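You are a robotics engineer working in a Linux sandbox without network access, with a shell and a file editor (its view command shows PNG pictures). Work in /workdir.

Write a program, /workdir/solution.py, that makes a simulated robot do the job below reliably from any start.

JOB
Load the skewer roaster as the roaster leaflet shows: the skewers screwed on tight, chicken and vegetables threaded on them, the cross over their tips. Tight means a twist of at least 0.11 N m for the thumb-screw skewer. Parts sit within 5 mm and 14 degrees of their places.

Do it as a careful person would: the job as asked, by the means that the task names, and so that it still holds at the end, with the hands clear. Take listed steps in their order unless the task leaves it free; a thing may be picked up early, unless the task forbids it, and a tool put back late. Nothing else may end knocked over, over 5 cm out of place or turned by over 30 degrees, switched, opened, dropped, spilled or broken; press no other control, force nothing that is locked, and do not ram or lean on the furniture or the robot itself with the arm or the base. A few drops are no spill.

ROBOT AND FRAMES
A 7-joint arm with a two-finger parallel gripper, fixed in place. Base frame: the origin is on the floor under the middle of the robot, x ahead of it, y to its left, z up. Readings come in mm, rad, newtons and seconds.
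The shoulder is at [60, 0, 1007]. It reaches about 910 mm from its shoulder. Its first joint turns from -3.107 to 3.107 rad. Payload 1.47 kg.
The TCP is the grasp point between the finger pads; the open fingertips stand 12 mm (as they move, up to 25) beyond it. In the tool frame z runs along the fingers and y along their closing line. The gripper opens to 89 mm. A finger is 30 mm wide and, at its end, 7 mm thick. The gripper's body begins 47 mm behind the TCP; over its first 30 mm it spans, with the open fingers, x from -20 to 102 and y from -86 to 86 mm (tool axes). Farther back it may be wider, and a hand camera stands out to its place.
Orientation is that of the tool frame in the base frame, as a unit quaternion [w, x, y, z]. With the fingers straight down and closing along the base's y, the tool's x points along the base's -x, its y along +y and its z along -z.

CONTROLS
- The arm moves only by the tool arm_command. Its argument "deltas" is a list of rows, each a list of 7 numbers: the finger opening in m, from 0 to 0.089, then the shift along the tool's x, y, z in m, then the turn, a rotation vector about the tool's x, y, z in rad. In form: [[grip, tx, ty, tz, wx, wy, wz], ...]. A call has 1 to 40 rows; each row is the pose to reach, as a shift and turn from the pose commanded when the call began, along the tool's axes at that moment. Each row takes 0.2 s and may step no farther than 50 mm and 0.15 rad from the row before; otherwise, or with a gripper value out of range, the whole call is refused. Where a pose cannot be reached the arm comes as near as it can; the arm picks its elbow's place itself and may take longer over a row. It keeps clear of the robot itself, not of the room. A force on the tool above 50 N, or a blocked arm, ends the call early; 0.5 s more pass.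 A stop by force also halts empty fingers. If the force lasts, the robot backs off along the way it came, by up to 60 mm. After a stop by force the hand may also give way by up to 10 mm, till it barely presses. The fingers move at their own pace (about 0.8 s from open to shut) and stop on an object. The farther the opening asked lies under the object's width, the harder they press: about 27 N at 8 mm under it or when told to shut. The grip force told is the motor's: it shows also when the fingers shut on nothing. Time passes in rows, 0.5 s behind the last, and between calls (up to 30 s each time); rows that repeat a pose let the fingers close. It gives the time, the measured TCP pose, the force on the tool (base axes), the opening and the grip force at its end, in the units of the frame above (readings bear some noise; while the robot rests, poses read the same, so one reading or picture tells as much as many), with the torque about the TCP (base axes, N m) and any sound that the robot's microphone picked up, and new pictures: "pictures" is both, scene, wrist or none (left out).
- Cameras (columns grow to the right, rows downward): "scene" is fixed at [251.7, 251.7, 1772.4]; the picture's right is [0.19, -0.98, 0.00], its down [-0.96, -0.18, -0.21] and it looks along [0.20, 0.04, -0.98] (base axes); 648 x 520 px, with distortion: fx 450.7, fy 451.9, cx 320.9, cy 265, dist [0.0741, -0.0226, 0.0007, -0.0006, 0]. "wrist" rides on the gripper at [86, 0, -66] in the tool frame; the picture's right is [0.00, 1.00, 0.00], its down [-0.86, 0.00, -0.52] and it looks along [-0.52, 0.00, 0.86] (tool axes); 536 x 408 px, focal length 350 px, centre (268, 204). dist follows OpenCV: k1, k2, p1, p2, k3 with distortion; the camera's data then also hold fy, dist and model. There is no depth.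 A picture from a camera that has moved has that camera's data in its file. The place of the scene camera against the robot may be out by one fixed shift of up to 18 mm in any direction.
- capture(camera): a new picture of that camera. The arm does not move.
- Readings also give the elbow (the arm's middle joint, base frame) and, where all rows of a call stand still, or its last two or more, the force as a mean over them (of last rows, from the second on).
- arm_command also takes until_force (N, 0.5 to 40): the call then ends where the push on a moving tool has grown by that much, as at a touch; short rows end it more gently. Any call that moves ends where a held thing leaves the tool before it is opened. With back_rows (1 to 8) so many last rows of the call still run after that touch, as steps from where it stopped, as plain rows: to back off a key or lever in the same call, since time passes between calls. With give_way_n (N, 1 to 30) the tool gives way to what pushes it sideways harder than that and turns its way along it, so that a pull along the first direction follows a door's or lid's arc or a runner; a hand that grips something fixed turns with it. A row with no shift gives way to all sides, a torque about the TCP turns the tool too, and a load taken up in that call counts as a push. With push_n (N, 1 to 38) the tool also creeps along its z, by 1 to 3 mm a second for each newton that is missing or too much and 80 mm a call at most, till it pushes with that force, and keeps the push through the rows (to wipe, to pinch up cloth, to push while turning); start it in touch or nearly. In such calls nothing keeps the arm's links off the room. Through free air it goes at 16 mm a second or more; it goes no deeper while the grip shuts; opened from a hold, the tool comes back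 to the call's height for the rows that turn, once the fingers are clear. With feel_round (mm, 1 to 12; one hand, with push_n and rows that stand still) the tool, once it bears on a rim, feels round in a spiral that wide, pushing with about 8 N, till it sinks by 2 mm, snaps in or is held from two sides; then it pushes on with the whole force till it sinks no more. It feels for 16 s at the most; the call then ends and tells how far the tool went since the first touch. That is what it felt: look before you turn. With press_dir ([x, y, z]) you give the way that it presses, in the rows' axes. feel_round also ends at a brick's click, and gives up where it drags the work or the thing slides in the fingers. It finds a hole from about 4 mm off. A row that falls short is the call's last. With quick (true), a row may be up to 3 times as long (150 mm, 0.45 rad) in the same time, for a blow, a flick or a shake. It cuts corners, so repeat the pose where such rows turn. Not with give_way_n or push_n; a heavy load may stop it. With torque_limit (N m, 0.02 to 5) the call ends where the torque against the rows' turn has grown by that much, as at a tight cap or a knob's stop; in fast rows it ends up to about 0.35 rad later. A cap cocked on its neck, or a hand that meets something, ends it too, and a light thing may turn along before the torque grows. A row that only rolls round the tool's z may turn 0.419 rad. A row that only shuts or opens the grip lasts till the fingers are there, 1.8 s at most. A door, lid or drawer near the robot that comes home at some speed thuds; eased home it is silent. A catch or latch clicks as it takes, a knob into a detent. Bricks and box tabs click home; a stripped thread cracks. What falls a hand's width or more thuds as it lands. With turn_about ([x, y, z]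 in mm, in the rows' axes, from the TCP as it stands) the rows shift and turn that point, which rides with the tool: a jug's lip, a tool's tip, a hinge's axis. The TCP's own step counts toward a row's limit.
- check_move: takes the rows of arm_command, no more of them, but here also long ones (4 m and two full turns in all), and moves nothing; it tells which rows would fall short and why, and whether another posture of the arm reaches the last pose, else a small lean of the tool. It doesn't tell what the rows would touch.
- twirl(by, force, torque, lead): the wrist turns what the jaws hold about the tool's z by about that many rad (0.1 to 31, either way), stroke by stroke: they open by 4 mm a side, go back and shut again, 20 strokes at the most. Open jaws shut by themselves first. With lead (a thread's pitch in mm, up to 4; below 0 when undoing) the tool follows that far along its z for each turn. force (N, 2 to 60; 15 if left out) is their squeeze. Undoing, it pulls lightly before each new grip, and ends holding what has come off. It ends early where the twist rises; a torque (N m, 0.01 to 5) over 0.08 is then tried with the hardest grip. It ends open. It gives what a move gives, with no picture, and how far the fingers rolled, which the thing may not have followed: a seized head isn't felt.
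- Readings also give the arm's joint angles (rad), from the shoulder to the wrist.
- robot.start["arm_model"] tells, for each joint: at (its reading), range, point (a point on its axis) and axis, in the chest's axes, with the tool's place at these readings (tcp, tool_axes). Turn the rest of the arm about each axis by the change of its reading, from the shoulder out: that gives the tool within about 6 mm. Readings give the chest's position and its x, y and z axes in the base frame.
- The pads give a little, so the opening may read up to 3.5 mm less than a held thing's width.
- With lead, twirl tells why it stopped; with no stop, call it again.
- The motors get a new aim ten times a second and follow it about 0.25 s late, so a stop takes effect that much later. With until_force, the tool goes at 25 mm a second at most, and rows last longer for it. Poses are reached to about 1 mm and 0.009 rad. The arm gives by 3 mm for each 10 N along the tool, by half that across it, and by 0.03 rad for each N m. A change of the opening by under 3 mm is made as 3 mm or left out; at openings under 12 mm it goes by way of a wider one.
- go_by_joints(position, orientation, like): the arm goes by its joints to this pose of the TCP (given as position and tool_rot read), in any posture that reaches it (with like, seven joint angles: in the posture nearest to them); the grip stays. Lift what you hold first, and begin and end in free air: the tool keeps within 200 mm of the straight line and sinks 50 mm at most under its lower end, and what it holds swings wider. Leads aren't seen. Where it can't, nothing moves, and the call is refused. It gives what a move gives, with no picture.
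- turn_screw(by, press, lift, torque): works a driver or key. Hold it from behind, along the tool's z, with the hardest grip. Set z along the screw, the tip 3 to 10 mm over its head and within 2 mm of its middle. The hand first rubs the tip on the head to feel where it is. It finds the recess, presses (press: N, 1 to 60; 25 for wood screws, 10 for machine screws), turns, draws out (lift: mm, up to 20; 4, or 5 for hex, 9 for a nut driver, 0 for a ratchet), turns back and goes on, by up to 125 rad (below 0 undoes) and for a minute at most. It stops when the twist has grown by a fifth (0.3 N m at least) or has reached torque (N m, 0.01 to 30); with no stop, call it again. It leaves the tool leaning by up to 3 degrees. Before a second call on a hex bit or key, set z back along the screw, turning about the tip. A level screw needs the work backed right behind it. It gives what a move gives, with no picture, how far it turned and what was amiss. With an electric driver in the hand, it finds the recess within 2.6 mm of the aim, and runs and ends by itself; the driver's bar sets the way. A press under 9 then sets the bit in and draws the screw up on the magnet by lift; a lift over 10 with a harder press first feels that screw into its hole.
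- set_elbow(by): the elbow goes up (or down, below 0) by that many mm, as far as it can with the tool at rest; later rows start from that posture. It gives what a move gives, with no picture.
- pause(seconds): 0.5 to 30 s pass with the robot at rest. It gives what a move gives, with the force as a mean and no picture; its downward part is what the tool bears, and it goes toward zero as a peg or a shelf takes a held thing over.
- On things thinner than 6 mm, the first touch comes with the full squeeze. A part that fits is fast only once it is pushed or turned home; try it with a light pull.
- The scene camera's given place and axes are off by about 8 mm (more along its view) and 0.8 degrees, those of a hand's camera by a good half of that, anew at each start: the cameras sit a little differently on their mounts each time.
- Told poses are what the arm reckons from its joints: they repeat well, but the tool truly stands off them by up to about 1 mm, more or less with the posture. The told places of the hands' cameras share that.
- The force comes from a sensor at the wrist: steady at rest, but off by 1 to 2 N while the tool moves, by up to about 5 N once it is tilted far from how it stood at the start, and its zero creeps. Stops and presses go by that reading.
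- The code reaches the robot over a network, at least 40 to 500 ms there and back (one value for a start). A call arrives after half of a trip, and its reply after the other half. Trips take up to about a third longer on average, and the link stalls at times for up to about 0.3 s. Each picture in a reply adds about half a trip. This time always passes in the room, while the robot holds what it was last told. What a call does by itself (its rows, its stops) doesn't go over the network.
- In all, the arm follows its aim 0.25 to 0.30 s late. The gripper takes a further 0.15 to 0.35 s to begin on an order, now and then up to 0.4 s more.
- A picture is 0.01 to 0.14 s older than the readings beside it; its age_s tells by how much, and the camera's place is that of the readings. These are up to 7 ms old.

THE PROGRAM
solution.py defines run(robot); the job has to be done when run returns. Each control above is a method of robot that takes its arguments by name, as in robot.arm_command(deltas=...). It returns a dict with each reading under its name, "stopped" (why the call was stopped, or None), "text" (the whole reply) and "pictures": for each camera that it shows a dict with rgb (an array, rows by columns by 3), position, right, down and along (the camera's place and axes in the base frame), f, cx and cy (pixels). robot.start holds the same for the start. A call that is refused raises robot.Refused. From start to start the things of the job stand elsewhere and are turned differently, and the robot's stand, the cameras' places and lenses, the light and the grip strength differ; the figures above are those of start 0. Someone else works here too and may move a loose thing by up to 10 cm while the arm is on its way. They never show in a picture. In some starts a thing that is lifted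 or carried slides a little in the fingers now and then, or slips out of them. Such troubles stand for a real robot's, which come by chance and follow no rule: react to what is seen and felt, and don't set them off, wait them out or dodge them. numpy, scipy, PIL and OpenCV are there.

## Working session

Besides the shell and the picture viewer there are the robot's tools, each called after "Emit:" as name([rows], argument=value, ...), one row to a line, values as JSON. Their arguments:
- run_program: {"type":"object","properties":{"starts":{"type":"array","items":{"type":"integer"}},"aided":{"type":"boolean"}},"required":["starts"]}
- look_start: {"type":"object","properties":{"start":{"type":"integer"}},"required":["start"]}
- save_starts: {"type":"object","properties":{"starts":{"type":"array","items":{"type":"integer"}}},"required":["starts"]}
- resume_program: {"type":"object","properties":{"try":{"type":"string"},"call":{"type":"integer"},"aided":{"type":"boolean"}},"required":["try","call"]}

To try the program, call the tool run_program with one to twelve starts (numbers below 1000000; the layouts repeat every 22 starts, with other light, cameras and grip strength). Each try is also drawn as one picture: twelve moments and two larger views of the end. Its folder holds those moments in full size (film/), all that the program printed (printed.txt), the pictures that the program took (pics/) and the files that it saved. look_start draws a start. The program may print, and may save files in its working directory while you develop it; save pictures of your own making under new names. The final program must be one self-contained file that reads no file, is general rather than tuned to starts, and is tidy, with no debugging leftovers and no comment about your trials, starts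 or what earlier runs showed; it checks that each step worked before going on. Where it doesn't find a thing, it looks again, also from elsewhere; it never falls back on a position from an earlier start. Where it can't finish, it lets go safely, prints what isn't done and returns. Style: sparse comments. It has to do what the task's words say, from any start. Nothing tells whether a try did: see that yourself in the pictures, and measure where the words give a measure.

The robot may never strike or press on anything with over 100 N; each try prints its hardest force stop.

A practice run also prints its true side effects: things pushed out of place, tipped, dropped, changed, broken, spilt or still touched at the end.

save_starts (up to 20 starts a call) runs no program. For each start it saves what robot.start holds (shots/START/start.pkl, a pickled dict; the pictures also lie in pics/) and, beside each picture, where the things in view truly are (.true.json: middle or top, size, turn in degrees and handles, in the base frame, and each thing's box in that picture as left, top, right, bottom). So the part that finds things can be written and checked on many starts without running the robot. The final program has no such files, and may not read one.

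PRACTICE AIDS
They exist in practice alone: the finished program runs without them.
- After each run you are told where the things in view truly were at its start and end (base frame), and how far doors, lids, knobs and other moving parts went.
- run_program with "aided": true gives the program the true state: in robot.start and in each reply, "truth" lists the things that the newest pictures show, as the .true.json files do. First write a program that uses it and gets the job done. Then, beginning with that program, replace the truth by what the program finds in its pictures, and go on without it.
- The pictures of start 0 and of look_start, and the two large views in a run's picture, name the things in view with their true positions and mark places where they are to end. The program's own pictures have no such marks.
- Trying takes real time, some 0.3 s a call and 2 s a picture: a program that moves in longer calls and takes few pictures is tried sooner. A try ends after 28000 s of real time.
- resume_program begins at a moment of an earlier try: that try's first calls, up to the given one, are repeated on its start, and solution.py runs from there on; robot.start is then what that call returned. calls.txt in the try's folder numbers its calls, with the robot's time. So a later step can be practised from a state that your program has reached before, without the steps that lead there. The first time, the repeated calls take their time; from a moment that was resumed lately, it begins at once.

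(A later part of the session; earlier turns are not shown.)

```bash
cd /workdir && ls && wc -l src/*.py harness.py && cat mk.sh lg.sh && cat src/a_head.py src/b_view.py
```

```text
base0.py
base1.py
cal0.py
cal1.py
dev.py
edit.py
exp1.py
geo.py
harness.py
lg.sh
mk.sh
pics
runs
sh.py
shots
solution.py
src
start0
t1.py
t10.py
t11.py
t12.py
t13.py
t2.py
t3.py
t4.py
t5.py
t6.py
t7.py
t8.py
t9.py
util.py
v
x0.pkl
   83 src/a_head.py
  225 src/b_view.py
   91 src/c_dish.py
  102 src/d_steel.py
   86 src/e_food.py
  190 src/g_arm.py
   72 src/h_room.py
  654 src/i_job.py
   60 harness.py
 1563 total
#!/bin/bash
# usage: mk.sh [extra files]  -> dev solution.py
cat src/*.py "$@" harness.py > solution.py; python -m pyflakes solution.py 2>/dev/null | head; python -c "import ast;ast.parse(open('solution.py').read())"
#!/bin/bash
# lg.sh RUN from to
cut -c1-220 runs/$1/log.txt | sed 's/np.float64//g; s/array//g' | awk -v a=${2:-0} -v b=${3:-99999} '$1+0>=a && $1+0<=b' | grep -v "STOP stopped in row.*as much\|STOP.*changed by as" | tr -s ' '
"""Load the skewer roaster: screw on four skewers, thread the food, set the cross on top.

Lengths are in mm, angles in rad. A tool attitude is a yaw (where the hand camera stands, seen
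from above) and a lean about the closing line (above 0 the camera rises).
"""
from collections import namedtuple
from contextlib import suppress
from functools import cached_property
from itertools import permutations

import cv2
import numpy as np
from scipy.optimize import least_squares
from scipy.spatial.transform import Rotation

UP = np.array([0.0, 0.0, 1.0])
QUARTER = np.pi / 2

# The robot.
SHOULDER = np.array([60.0, 0.0, 1007.0])
FLANGE, WRIST_OFFSET, REACH, TWIST_LIMIT, OPEN = 247.0, 76.0, 635.0, 2.65, 89.0

# The parts; heights of the dish count from the counter.
COUNTER_GUESS = 740.0
TRAY_FLOOR, DISH_FLOOR = 4.0, 7.0
RIM_R, RIM_Z, RIM_BEAD = 99.7, 18.8, 2.3
ENAMEL_R, ENAMEL_Z = 97.5, 20.2
STUD_CIRCLE, WASHER_R, WASHER_Z, STUD_Z = 56.57, 12.1, 11.0, 18.0
NUT_R, NUT_H, ROD_R, SKEWER_H, PITCH = 12.85, 18.0, 2.45, 112.0, 1.25
TIP_Z = WASHER_Z + SKEWER_H
FOOD_R, HOLE_R, HOLE_SUNK = 19.0, 3.7, 0.8
FOOD_H = {"chicken": 28.0, "pepper": 16.0, "courgette": 16.0}
ARM_HALF, ARM_LENGTH, PLATE_H, EYE_R = 10.75, 69.4, 2.2, 4.4
KNOB_R, CROSS_H = 11.0, 34.0
LEAFLET_HALF, LEAFLET_TOP, LEAFLET_DEPTH = 211.0, 260.0, 152.0

Thing = namedtuple("Thing", "kind foot yaw")


def turn(vector):
    return Rotation.from_rotvec(vector).as_matrix()


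def wrap(angle, period=2 * np.pi):
    return (angle + period / 2) % period - period / 2


def heading(angle):
    angle = np.asarray(angle, float)
    return np.stack([np.cos(angle), np.sin(angle), 0 * angle], -1)


def bearing(vector):
    return np.arctan2(vector[1], vector[0])


def unit(vector):
    return vector / np.maximum(np.linalg.norm(vector, axis=-1, keepdims=True), 1e-9)


def at(place, z):
    return np.array([place[0], place[1], z], float)


def apart(a, b):
    return float(np.hypot(a[0] - b[0], a[1] - b[1]))


def attitude(yaw, lean=0.0):
    c, s = np.cos(yaw), np.sin(yaw)
    return np.array([[c, s, 0], [s, -c, 0], [0, 0, -1.0]]) @ turn([0, lean, 0])


def tool_axes(reading):
    w, x, y, z = reading["tool_rot"]
    return Rotation.from_quat([x, y, z, w]).as_matrix()


def fingertip(opening):
    """How far the fingertips stand beyond the TCP; they swing on 55 mm links."""
    return np.sqrt(55.0 ** 2 - (opening / 2 - 8.8) ** 2) - 30.0


# ---------------------------------------------------------------- pictures

def camera_axes(picture):
    return np.stack([picture["right"], picture["down"], picture["along"]], 1).astype(float)


class Mount:
    """The hand camera's place on the tool: as told, and the error found by calibration."""

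    def __init__(self, reading):
        picture, axes = reading["pictures"]["wrist"], tool_axes(reading)
        self.place = axes.T @ (picture["position"] - np.array(reading["position"]))
        self.axes = axes.T @ camera_axes(picture)
        self.correct(np.zeros(6))

    def correct(self, error):
        self.true_place = self.place + error[:3]
        self.true_axes = turn(error[3:6] / 100) @ self.axes


class Picture:
    def __init__(self, picture):
        self.rgb = picture["rgb"].astype(np.float32)
        r, g, b = self.rgb.transpose(2, 0, 1)
        self.red = (r - g) - 0.7 * np.abs(g - b)
        self.grey, self.bright = self.rgb.mean(2), np.minimum(self.rgb.max(2), 140)
        self.focal = np.array([picture["f"], picture.get("fy", picture["f"])])
        self.middle = np.array([picture["cx"], picture["cy"]])
        self.radial = picture.get("dist", (0.0, 0.0))[:2]
        self.told_place, self.told_axes = np.array(picture["position"], float), camera_axes(picture)
        self.free = np.zeros(self.grey.shape, np.float32)
        self.free[3:-3, 3:-3] = 1

    @property
    def place(self):
        return self.told_place

    @property
    def axes(self):
        return self.told_axes

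    @cached_property
    def slopes(self):
        """The picture's gradient, relative to its brightness."""
        image = cv2.GaussianBlur(np.log(self.rgb + 25), (0, 0), 0.7)
        return cv2.Sobel(image, -1, 1, 0) / 8, cv2.Sobel(image, -1, 0, 1) / 8

    def project(self, points):
        local = (points - self.place) @ self.axes
        flat = np.clip(local[..., :2] / np.maximum(local[..., 2:], 1.0), -1.5, 1.5)
        r2 = (flat ** 2).sum(-1, keepdims=True)
        return self.middle + self.focal * flat * (1 + r2 * (self.radial[0] + r2 * self.radial[1]))

    def ray(self, pixels):
        flat = (pixels - self.middle) / self.focal
        return np.concatenate([flat, np.ones_like(flat[..., :1])], -1) @ self.axes.T

    def on_level(self, pixels, z):
        ray = self.ray(pixels)
        return self.place + ray * (z - self.place[2]) / np.minimum(ray[..., 2:], -0.05)

    def sample(self, image, points):
        return pick(image, self.project(points))

    def shows(self, points):
        return self.sample(self.free, points) > 0.99


class View(Picture):
    """A picture of the hand camera, with the tool's pose and the fingers masked out."""

    def __init__(self, reading, mount):
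        super().__init__(reading["pictures"]["wrist"])
        self.mount = mount
        self.tool = self.told_axes @ mount.axes.T
        self.tcp = self.told_place - self.tool @ mount.place
        self.opening = reading["gripper_width"]
        half, tip = self.opening / 2, fingertip(self.opening)
        self.unmasked = self.free.copy()
        for side in (-1, 1):
            for depth, outer, end in ((17, 11, tip + 1.5), (19, 15, tip - 14), (22, 40, tip - 36)):
                box = [[x, side * y, z] for x in (-depth, depth) for y in (half - 0.5, half + outer)
                       for z in (end, -35)]
                self.hide(self.world(np.array(box)))

    def hide(self, corners):
        cv2.fillConvexPoly(self.free, cv2.convexHull(self.project(corners).astype(np.int32)), 0)

    @property
    def place(self):
        return self.tcp + self.tool @ self.mount.true_place

    @property
    def axes(self):
        return self.tool @ self.mount.true_axes

    def world(self, local):
        return self.tcp + local @ self.tool.T

    def local(self, points):
        return (points - self.tcp) @ self.tool


def pick(image, pixels):
    flat = pixels.reshape(-1, 2).astype(np.float32)
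    count = len(flat)
    flat = np.pad(flat, ((0, -count % 512 + 512), (0, 0))).reshape(-1, 512, 2)
    values = cv2.remap(image, flat, None, cv2.INTER_LINEAR)
    return values.reshape((-1,) + image.shape[2:])[:count].reshape(pixels.shape[:-1] + image.shape[2:])


def ground(centre, half, step, z):
    """A level grid of points; rows run along y, columns along x."""
    ticks = np.arange(-half, half + step / 2, step)
    x, y = np.meshgrid(centre[0] + ticks, centre[1] + ticks)
    return np.stack([x, y, np.full_like(x, z)], -1)


def radii(half, step):
    ticks = np.arange(-(half // step), half // step + 1) * step
    return np.hypot(*np.meshgrid(ticks, ticks))


def mean_over(image, mask):
    return cv2.filter2D(image.astype(np.float32), -1, (mask / mask.sum()).astype(np.float32))


def peaks(score, grid, least, spacing, most):
    score, found = score.copy(), []
    while len(found) < most and score.max() > least:
        index = np.unravel_index(score.argmax(), score.shape)
        found.append((grid[index].copy(), float(score[index])))
        score[np.linalg.norm(grid - grid[index], axis=-1) < spacing] = -np.inf
    return found


# ---------------------------------------------------------------- fitting outlines

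# Points of an outline, the way out of the part there, and which of them show. With a channel,
# that channel falls (sign 1) or rises (sign -1) on the way out; without, any step of colour counts.
Edge = namedtuple("Edge", "points along out shown channel sign", defaults=(True, None, 1))
Fit = namedtuple("Fit", "x support seen")


def circle(centre, radius, count, axes=np.eye(3)):
    angles = np.linspace(0, 2 * np.pi, count, endpoint=False)
    out = heading(angles) @ axes.T
    return Edge(centre + radius * out, heading(angles + QUARTER) @ axes.T, out)


def line(start, end, count, out):
    points = np.linspace(start, end, count)
    return Edge(points, np.tile(unit(end - start), (count, 1)), np.tile(out, (count, 1)))


def flanks(view, start, end, radius, count):
    """The two silhouette lines of a cylinder."""
    side = unit(np.cross(end - start, start - view.place))
    return [line(start + s * radius * side, end + s * radius * side, count, s * side) for s in (-1, 1)]


def facing_away(view, edge):
    """Above 0 where the wall under a level outline is turned away from the camera."""
    sight = edge.points - view.place
    return (sight * edge.out).sum(1) / np.abs(sight[:, 2])


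def clearness(view, points, along):
    """From 0 to 1: how clearly an edge of the picture runs through each point, along the given way."""
    pixels = view.project(points)
    tangent = unit(view.project(points + along) - pixels)
    normal = tangent[..., ::-1] * [-1, 1]
    best = 0
    for offset in (-1, 0, 1):
        dx, dy = (pick(slope, pixels + offset * normal) for slope in view.slopes)
        across, lengthwise = (np.abs(dx * way[..., :1] + dy * way[..., 1:]).max(-1) for way in (normal, tangent))
        best = np.maximum(best, (across - 2 * lengthwise) / 0.04)
    return np.minimum(best, 1) * (pick(view.free, pixels) > 0.99)


def seek(view, edge, reach):
    """Finds the picture's edge across each point: its pixels, normals, and which were seen and found."""
    pixels = view.project(edge.points)
    along = unit(view.project(edge.points + 0.1 * edge.along) - pixels)
    normal = along[:, ::-1] * [-1, 1]
    outward = ((view.project(edge.points + 0.1 * edge.out) - pixels) * normal).sum(1)
    normal *= np.where(outward < 0, -1, 1)[:, None]
    steps = np.arange(-reach - 1, reach + 1.1, 0.5)
    across = pixels[:, None] + steps[:, None] * normal[:, None]
    image = getattr(view, edge.channel or "rgb")
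    profile = np.mean([pick(image, across + k * along[:, None]) for k in (-1, 0, 1)], 0)
    fall = profile[:, :-2] - profile[:, 2:]
    strength = edge.sign * fall if edge.channel else np.linalg.norm(fall, axis=2)
    best = (strength[:, 1:-1] * (1 - 0.5 * (steps[2:-2] / reach) ** 2)).argmax(1) + 1
    before, peak, after = (strength[np.arange(len(best)), best + k] for k in (-1, 0, 1))
    offset = steps[best + 1] + 0.25 * np.clip((before - after) / np.minimum(before - 2 * peak + after, -1e-6), -2, 2)
    hit = pixels + offset[:, None] * normal
    free = view.unmasked if edge.channel == "grey" and edge.sign < 0 else view.free
    glare = pick(view.grey, across).min(1) > 247
    seen = edge.shown & (pick(free, pixels) > 0.99) & ~glare
    return hit, normal, seen, seen & (peak > 4) & (peak >= 0.9 * np.maximum(before, after))


def fit(views, outline, start, slack, reaches):
    """Fits outline(view, x) to the views; slack is how far each of x may be expected from start."""
    start = np.array(start, float)
    x = start
    for reach in reaches:
        marks = [[seek(view, edge, reach) for edge in outline(view, x)] for view in views]

        def misses(x):
            return np.concatenate([((view.project(edge.points) - hit) * normal).sum(1)[found]
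                                   for view, row in zip(views, marks)
                                   for edge, (hit, normal, _, found) in zip(outline(view, x), row)])

        def residuals(x):
            miss = misses(x) / 0.6
            cost = 2 * (np.hypot(1, miss) - 1) if reach > 3 else np.log1p(miss ** 2)
            return np.r_[0.6 * np.sign(miss) * np.sqrt(cost), (x - start) / slack]

        x = least_squares(residuals, x, x_scale="jac", max_nfev=10).x
    seen = sum(mark[2].sum() for row in marks for mark in row)
    return Fit(x, (np.abs(misses(x)) < 1.0).sum() / max(seen, 1), seen)
```

```bash
cd /workdir && cat src/c_dish.py src/e_food.py
```

```text
# ---------------------------------------------------------------- the dish

def find_rim(picture, z, centre, half):
    """The best place for the red rim, and the share of it that shows there."""
    grid = ground(centre, half + 110, 3.0, z + RIM_Z)
    red = picture.sample(picture.red / (picture.rgb[..., 0] + 40), grid) * picture.shows(grid)
    thin = cv2.morphologyEx(red, cv2.MORPH_TOPHAT, cv2.getStructuringElement(cv2.MORPH_ELLIPSE, (9, 9)))
    marked = cv2.dilate(((thin > 0.1) & (red > 0.12)).astype(np.uint8), np.ones((3, 3)))
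    r = radii(120, 3.0)
    score = mean_over(marked, np.abs(r - RIM_R - 1) < 2) - mean_over(marked, np.abs(r - 84) < 5)
    return peaks(score, grid, -1, 1, 1)[0]


def studs(dish):
    return dish[:3] + STUD_CIRCLE * heading(dish[3] + QUARTER * np.arange(4))


def find_studs(views, centre):
    """The dish's yaw, at which the washers' outlines show best."""
    angles = np.radians(np.arange(90))
    places = [studs(np.r_[centre, angle]) + WASHER_Z * UP for angle in angles]
    washer = circle(0, WASHER_R, 24)
    points = np.array(places)[:, :, None] + washer.points
    return angles[sum(clearness(view, points, washer.along).mean((1, 2)) for view in views).argmax()]


def rim_outline(view, dish):
    bead = circle(dish[:3] + RIM_Z * UP, RIM_R, 120)
    away = facing_away(view, bead)
    side = unit(np.cross(bead.points - view.place, bead.along))
    side *= np.sign((side * bead.out).sum(1, keepdims=True))
    enamel = circle(dish[:3] + ENAMEL_Z * UP, ENAMEL_R, 120)
    return [Edge(bead.points + RIM_BEAD * side, bead.along, side, away > 0.1, "red"),
            Edge(bead.points - RIM_BEAD * side, bead.along, -side, away < 0.15, "red"),
            Edge(enamel.points, enamel.along, -enamel.out, away > 0.25, "red")]


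def washer_outline(view, stud):
    top = circle(stud + WASHER_Z * UP, WASHER_R, 32)
    return [top._replace(shown=facing_away(view, top) > -0.05)]


def finger_outline(view):
    edges, pad = [], view.opening / 2 + 0.45
    for side in (-1, 1):
        for start, end, out in (([-11, pad, 11.9], [10, pad, 11.9], [0, -1, 0]),
                                ([-14.9, pad, 8], [-14.9, pad, -8], [0, -1, 0]),
                                ([15, pad + 3, 12], [15, pad + 5.5, 12], [0, 0, 1])):
            start, end, out = (np.array(v) * [1, side, 1] for v in (start, end, out))
            edge = line(view.world(start), view.world(end), 8, view.tool @ out)
            edges.append(edge._replace(channel="grey", sign=-1))
    return edges


def calibrate(views, mount, dish):
    """Fits the camera's mount and the dish's pose together, to the dish and the fingertips."""
    def outline(view, x, parts):
        mount.correct(x[4:])
        edges = rim_outline(view, x[:4])
        if parts > 0:
            edges += [edge for stud in studs(x[:4]) for edge in washer_outline(view, stud)]
        return edges + (finger_outline(view) if parts > 1 else [])

    slack = np.array([30, 30, 30, 0.1, 5, 5, 5, 1, 1, 1])
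    x = np.r_[dish[:3], 0, np.zeros(6)]
    x = fit(views, lambda v, x: outline(v, x, 0), x, slack, (24, 12, 6)).x
    mount.correct(x[4:])
    x[3] = find_studs(views, x[:3])
    x = fit(views, lambda v, x: outline(v, x, 1), x, slack, (6, 3)).x
    result = fit(views, lambda v, x: outline(v, x, 2), x, slack, (16, 5, 2))
    mount.correct(result.x[4:])
    return result._replace(x=result.x[:4])


def find_leaflet(views, centre, back):
    """The middle of the leaflet's foot, where wood turns to paper, the way it leans, and how clear it is."""
    depths, sides = np.meshgrid(np.arange(-120, 200, 4.0), np.arange(-480, 480, 4.0))
    kernel = np.tile(np.r_[np.ones(6), 0, -np.ones(6)], (int(LEAFLET_HALF / 2), 1)).astype(np.float32)
    found = []
    for yaw in back + np.radians(np.arange(-45, 46, 3)):
        grid = centre + depths[..., None] * heading(yaw) + sides[..., None] * heading(yaw + QUARTER)
        total, weight = np.zeros((2,) + depths.shape, np.float32)
        for view in views:
            colours, shown = view.sample(view.rgb, grid), view.shows(grid)
            total += shown * (np.clip(np.ptp(colours, axis=2) / (colours.max(2) + 5), 0.15, 0.45) - 0.3)
            weight += shown
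        score = cv2.filter2D(total / np.maximum(weight, 1), -1, kernel / np.abs(kernel).sum() / 0.15)
        found += [(foot, yaw, value) for foot, value in peaks(score, grid, -1, 1, 1)]
    return max(found, key=lambda each: each[2])


# ---------------------------------------------------------------- food

def food_kind(colours):
    """Tells the food by the hue of its least glaring pixels; None if they are of no food."""
    colours = colours.reshape(-1, 3)
    saturation = np.ptp(colours, axis=1) / (colours.max(1) + 5)
    r, g, b = colours[saturation >= np.quantile(saturation, 0.6)].mean(0)
    hue = (g - b) / max(r - b, 1)
    kind = "pepper" if hue < 0.18 else "chicken" if hue < 0.76 else "courgette"
    coloured = np.quantile(saturation, 0.8) > (0.15 if hue > 0.9 else 0.22)
    return kind if coloured and b < min(r, g) + 25 else None


def top_face(hole, axes=np.eye(3)):
    return np.concatenate([circle(hole, radius, 16, axes).points for radius in (7, 10, 13)])


def find_food(view, centre, half, floor):
    """The kind and the top of each piece whose hole shows in this view."""
    grid = ground(centre, half, 1.0, floor + 22)
    bright = cv2.GaussianBlur(view.sample(view.rgb.max(2), grid), (0, 0), 1.0) + 8
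    ring = (np.abs(radii(9, 1.0) - 7.5) < 0.7).astype(np.uint8)
    score = (1 - bright / cv2.erode(bright, ring)) * cv2.erode(view.shows(grid).astype(np.uint8), ring)
    found = []
    for point, _ in peaks(score, grid, 0.3, 20, 24):
        kind = food_kind(view.sample(view.rgb, top_face(point)))
        if kind:
            found.append((kind, view.on_level(view.project(point), floor + FOOD_H[kind])))
    return found


def hole_outline(hole, radius):
    edge = circle(hole, radius, 20)
    return [edge._replace(out=-edge.out, channel="bright")]


def fit_hole(views, hole, slack):
    """The middle of a piece's hole, at its top."""
    result = fit(views, lambda view, x: hole_outline(x[:3], x[3]), np.r_[hole, HOLE_R], (*slack, 0.5), (6, 3, 2))
    return result._replace(x=result.x[:3])


def hole_yaw(views, hole):
    """The yaw of a piece's flats, from the corners of its square hole."""
    angles = np.linspace(0, 2 * np.pi, 48, endpoint=False)
    points = hole + np.arange(1, 6.6, 0.25)[:, None, None] * heading(angles)
    corners = 0j
    for view in views:
        if view.shows(points).all():
            light = view.sample(view.rgb.max(2), points)
            inside, outside = light[:4].mean(), np.quantile(light[-4:], 0.2)
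            dark = np.clip(2 * (outside - light) / max(outside - inside, 5) - 0.6, 0, 1)
            corners += (dark.sum(0) * np.exp(4j * angles)).mean()
    return np.angle(-corners) / 4


def meeting_point(views, points):
    """Where the views' lines of sight to these points come nearest to each other."""
    sights = [unit(point - view.place) for view, point in zip(views, points)]
    normals = [np.eye(3) - np.outer(sight, sight) for sight in sights]
    return np.linalg.solve(sum(normals) + 1e-4 * np.eye(3),
                           sum(n @ point for n, point in zip(normals, points)) + 1e-4 * np.mean(points, 0))


def locate_food(views, centre, half, counter):
    """The pieces whose holes show in two views or more."""
    groups = []
    for view in views:
        for kind, top in find_food(view, centre, half, counter + TRAY_FLOOR):
            group = next((group for group in groups if apart(group[0][2], top) < 11), None)
            if group is None:
                groups.append([(view, kind, top)])
            else:
                group.append((view, kind, top))
    things = []
    for group in groups:
        if len(group) > 1:
            showing, kinds, tops = zip(*group)
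            kind = max(kinds, key=kinds.count)
            hole = fit_hole(showing, meeting_point(showing, tops), (5, 5, 5))
            foot = hole.x - (FOOD_H[kind] - HOLE_SUNK) * UP
            if hole.support > 0.6 and -4 < foot[2] - counter < DISH_FLOOR + 6:
                things.append(Thing(kind, foot, hole_yaw(showing, hole.x)))
    return things
```

```bash
cd /workdir && cat src/g_arm.py src/h_room.py
```

```text
# ---------------------------------------------------------------- the arm

class Trouble(Exception):
    """A step did not work."""


class Hopeless(Trouble):
    """A step cannot work."""


class Pose(namedtuple("Pose", "position yaw lean")):
    @property
    def axes(self):
        return attitude(self.yaw, self.lean)

    def shifted(self, shift):
        return self._replace(position=self.position + shift)

    def at_height(self, z):
        return self._replace(position=at(self.position, z))


def pose_with(local, point, yaw, lean=0.0):
    """The pose that brings a point of the tool to a point of the room."""
    return Pose(point - attitude(yaw, lean) @ local, yaw, lean)


def rolled(pose, start, end):
    """Poses that roll an upright tool from one angle past this pose to another."""
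    angles = np.linspace(start, end, int(abs(end - start) / 0.4) + 2)[1:]
    return [pose._replace(yaw=pose.yaw + angle) for angle in angles]


def azimuth(point):
    return bearing(point - SHOULDER)


def twist(pose):
    """About how far the last joint is turned."""
    return wrap(pose.yaw - azimuth(pose.position))


def reachable(pose):
    along = pose.axes[:, 2]
    wrist = pose.position - FLANGE * along - SHOULDER
    wrist -= WRIST_OFFSET * unit(wrist - along * (wrist @ along))
    return 170 < np.linalg.norm(wrist) < REACH and abs(twist(pose)) < TWIST_LIMIT


class Arm:
    def __init__(self, robot):
        self.robot = robot
        self.reading = robot.start
        self.mount = Mount(robot.start)
        self.opening = OPEN
        self.take_measured_pose()

    @property
    def position(self):
        return np.array(self.reading["position"], float)

    @property
    def width(self):
        return self.reading["gripper_width"]

    @property
    def squeeze(self):
        return self.reading["grip_force"]

    @property
    def pose(self):
        position, axes = self.aim
        return Pose(position, np.arctan2(axes[0, 1], -axes[1, 1]), np.arctan2(axes[2, 0], -axes[2, 2]))

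    def take_measured_pose(self):
        self.aim = self.position, tool_axes(self.reading)

    def send(self, rows, **options):
        try:
            self.reading = self.robot.arm_command(deltas=[list(map(float, row)) for row in rows], **options)
        except self.robot.Refused as refusal:
            raise Trouble(f"a move was refused: {refusal}") from refusal
        return self.reading["stopped"]

    def row(self, pose, opening):
        position, axes = self.aim
        return np.r_[opening / 1000, axes.T @ (pose.position - position) / 1000,
                     Rotation.from_matrix(axes.T @ pose.axes).as_rotvec()]

    def follow(self, poses, openings=None, **options):
        """Goes through the poses, one to a row; returns why it stopped early, or None."""
        steps = list(zip(poses, openings or [self.opening] * len(poses)))
        while steps:
            rows = []
            for pose, opening in steps[:40]:
                rows.append(self.row(pose, opening))
                if np.linalg.norm(rows[-1][4:]) > 2.7:
                    break
            last, steps = steps[len(rows) - 1][0], steps[len(rows):]
            stopped = self.send(rows, **({} if steps and "pictures" in options else options))
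            if stopped:
                self.take_measured_pose()
                return stopped
            self.aim = last.position, last.axes
        return None

    def way_to(self, goal, step=40.0, turn_step=0.13):
        """Poses that swing round the shoulder and keep the last joint within its range."""
        def polar(pose):
            return np.array([apart(pose.position, SHOULDER), azimuth(pose.position), pose.position[2],
                             twist(pose), pose.lean])

        start, end = polar(self.pose), polar(goal)
        wound = -self.reading["joint angles"][6]
        start[3] = wound + wrap(start[3] - wound)
        change = end - start
        length = np.linalg.norm([change[0], change[1] * max(start[0], end[0]), change[2]])
        count = int(max(length / step, np.hypot(change[1] + change[3], change[4]) / turn_step)) + 1
        return [Pose(at(SHOULDER + r * heading(around), z), around + wrist, lean)
                for r, around, z, wrist, lean in np.linspace(start, end, count + 1)[1:]]

    def go(self, poses, **options):
        """Follows the poses through free air and makes sure that it has arrived."""
        goal = poses[-1]
        for _ in range(3):
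            stopped = self.follow(poses + [goal] * 2, **options)
            if stopped:
                raise Trouble("the arm was stopped: " + stopped)
            turned = Rotation.from_matrix(goal.axes.T @ tool_axes(self.reading)).magnitude()
            if np.abs(goal.position - self.position).max() < 0.85 and turned < 0.011:
                return
            note('redo', self.position - goal.position, turned)  # dev
            self.take_measured_pose()
            poses = self.way_to(goal)
        if np.linalg.norm(goal.position - self.position) > 3:
            raise Trouble("a pose is out of reach")

    def move(self, goal, step=40.0, **options):
        self.go(self.way_to(goal, step), **options)

    def feel(self, goal, step, force, **options):
        """Moves until the tool meets something; tells whether it did."""
        stopped = self.follow(self.way_to(goal, step) + [goal], until_force=force, **options)
        if stopped and "force" not in stopped:
            raise Trouble("the arm was stopped: " + stopped)
        return bool(stopped)

    def sink(self, z, step):
        """Lowers the tool, which gives way sideways; tells whether it got down to z freely."""
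        touched = self.feel(self.pose.at_height(z), step, 4, give_way_n=2)
        self.take_measured_pose()
        return not touched

    def straighten(self):
        """Brings the elbow back over the arm, high above the counter."""
        around, wrist = azimuth(self.position), np.clip(-self.reading["joint angles"][6], -2, 2)
        pose = Pose(at(SHOULDER + 380 * heading(around), SHOULDER[2] + 60), around + wrist, 0.0)
        x, y, z, w = Rotation.from_matrix(pose.axes).as_quat()
        self.move(pose)
        self.reading = self.robot.go_by_joints(position=pose.position.tolist(), orientation=[w, x, y, z],
                                               like=[around, -0.3, 0, 2.0, 0, 1.4, -wrist])
        self.take_measured_pose()

    def rest(self, rows, **options):
        return self.send([[self.opening / 1000, 0, 0, 0, 0, 0, 0]] * rows, **options)

    def grip(self, opening):
        self.opening = opening
        self.rest(3)

    def view(self):
        """The picture that came with the last move, or a new one."""
        if "wrist" not in (self.reading.get("pictures") or {}):
            self.rest(1, pictures="wrist")
        return View(self.reading, self.mount)

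    def force(self):
        return np.array(self.reading.get("mean force", self.reading["force"]))

    def view_pose(self, point, distance, yaw, lean=0.0):
        """A pose within reach, as near as can be to this yaw and lean, whose camera looks at the point."""
        local = self.mount.place + distance * self.mount.axes[:, 2]
        changes = [(a, b) for a in np.arange(-3, 3.1, 0.2) for b in np.arange(0, 1.11, 0.1)]
        for more_yaw, more_lean in sorted(changes, key=lambda change: abs(change[0]) + 1.5 * change[1]):
            pose = pose_with(local, point, yaw + more_yaw, lean + more_lean)
            if reachable(pose):
                return pose
        raise Trouble("a place cannot be looked at")


def refine(thing, views):
    """Fits a thing to all its views; the last must still show it in place."""
    if thing.kind == "skewer":
        result = fit_skewer(views, thing.foot)
        last = fit(views[-1:], lambda view, x: rod_outline(view, x) + nut_outline(view, x), result.x, 0.1, (2,))
        better = thing._replace(foot=result.x)
    elif thing.kind == "cross":
        result = fit_cross(views, np.r_[thing.foot + PLATE_H * UP, thing.yaw])
        last = fit_cross(views[-1:], result.x)
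        better = thing._replace(foot=result.x[:3] - PLATE_H * UP, yaw=result.x[3])
    else:
        rise = (FOOD_H[thing.kind] - HOLE_SUNK) * UP
        result = fit_hole(views, thing.foot + rise, (2, 2, 2))
        last = fit_hole(views[-1:], result.x, (1, 1, 0.01))
        better = thing._replace(foot=result.x - rise, yaw=hole_yaw(views, result.x))
    note('refine', better.foot - thing.foot, result.support, last.support, last.seen)  # dev
    if last.support < 0.5:
        raise Trouble(f"the {thing.kind} has moved")
    return better


# ---------------------------------------------------------------- clearance

def slab(xs, ys, z):
    return [[x, y, z] for x in xs for y in ys]


def hand_points(opening):
    """Points on the underside of the hand, in the tool frame."""
    half, tip, points = opening / 2, fingertip(opening), []
    for back, thickness in ((0, 0), (0, 7), (14, 12), (28, 18), (40, 40)):
        points += slab((-15, -5, 5, 15), (-half - thickness, half + thickness), tip - back)
    points += slab(np.linspace(-20, 102, 9), np.linspace(-86, 86, 13), -47)
    points += slab(np.linspace(-48, 125, 10), np.linspace(-86, 86, 10), -85)
    points += slab(np.linspace(-55, 55, 7), np.linspace(-55, 55, 7), -150)
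    return np.array(points)


def cylinders(kind):
    """Radius and height of the upright cylinders that hold a thing."""
    if kind in FOOD_H:
        return [(FOOD_R + 1.5, FOOD_H[kind])]
    return [(NUT_R, NUT_H), (ROD_R, SKEWER_H)] if kind == "skewer" else [(ARM_LENGTH + 1, PLATE_H), (16, CROSS_H)]


def posts(thing):
    return [(*thing.foot[:2], radius, thing.foot[2] + height) for radius, height in cylinders(thing.kind)]


def leaflet_posts(foot, back):
    return [(*(foot + side * heading(back + QUARTER) + share * LEAFLET_DEPTH * heading(back))[:2], 20,
             foot[2] + share * LEAFLET_TOP + 10)
            for side in np.linspace(10 - LEAFLET_HALF, LEAFLET_HALF - 10, 15) for share in np.linspace(0.1, 1, 7)]


def gaps(pose, points, obstacles):
    """How far each point of the tool is beside each obstacle, and how far above it."""
    world, obstacles = pose.position + points @ pose.axes.T, np.array(obstacles)
    beside = np.linalg.norm(world[:, None, :2] - obstacles[:, :2], axis=2) - obstacles[:, 2]
    return beside, world[:, 2:] - obstacles[:, 3]


def clearance(pose, points, obstacles):
    return np.maximum(*gaps(pose, points, obstacles)).min() if len(obstacles) else np.inf


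def clear_height(pose, points, obstacles):
    """The least height at which the tool passes well over what lies under this pose."""
    beside, above = gaps(pose, points, obstacles)
    return pose.position[2] + 12 - above[beside < 22].min()
```

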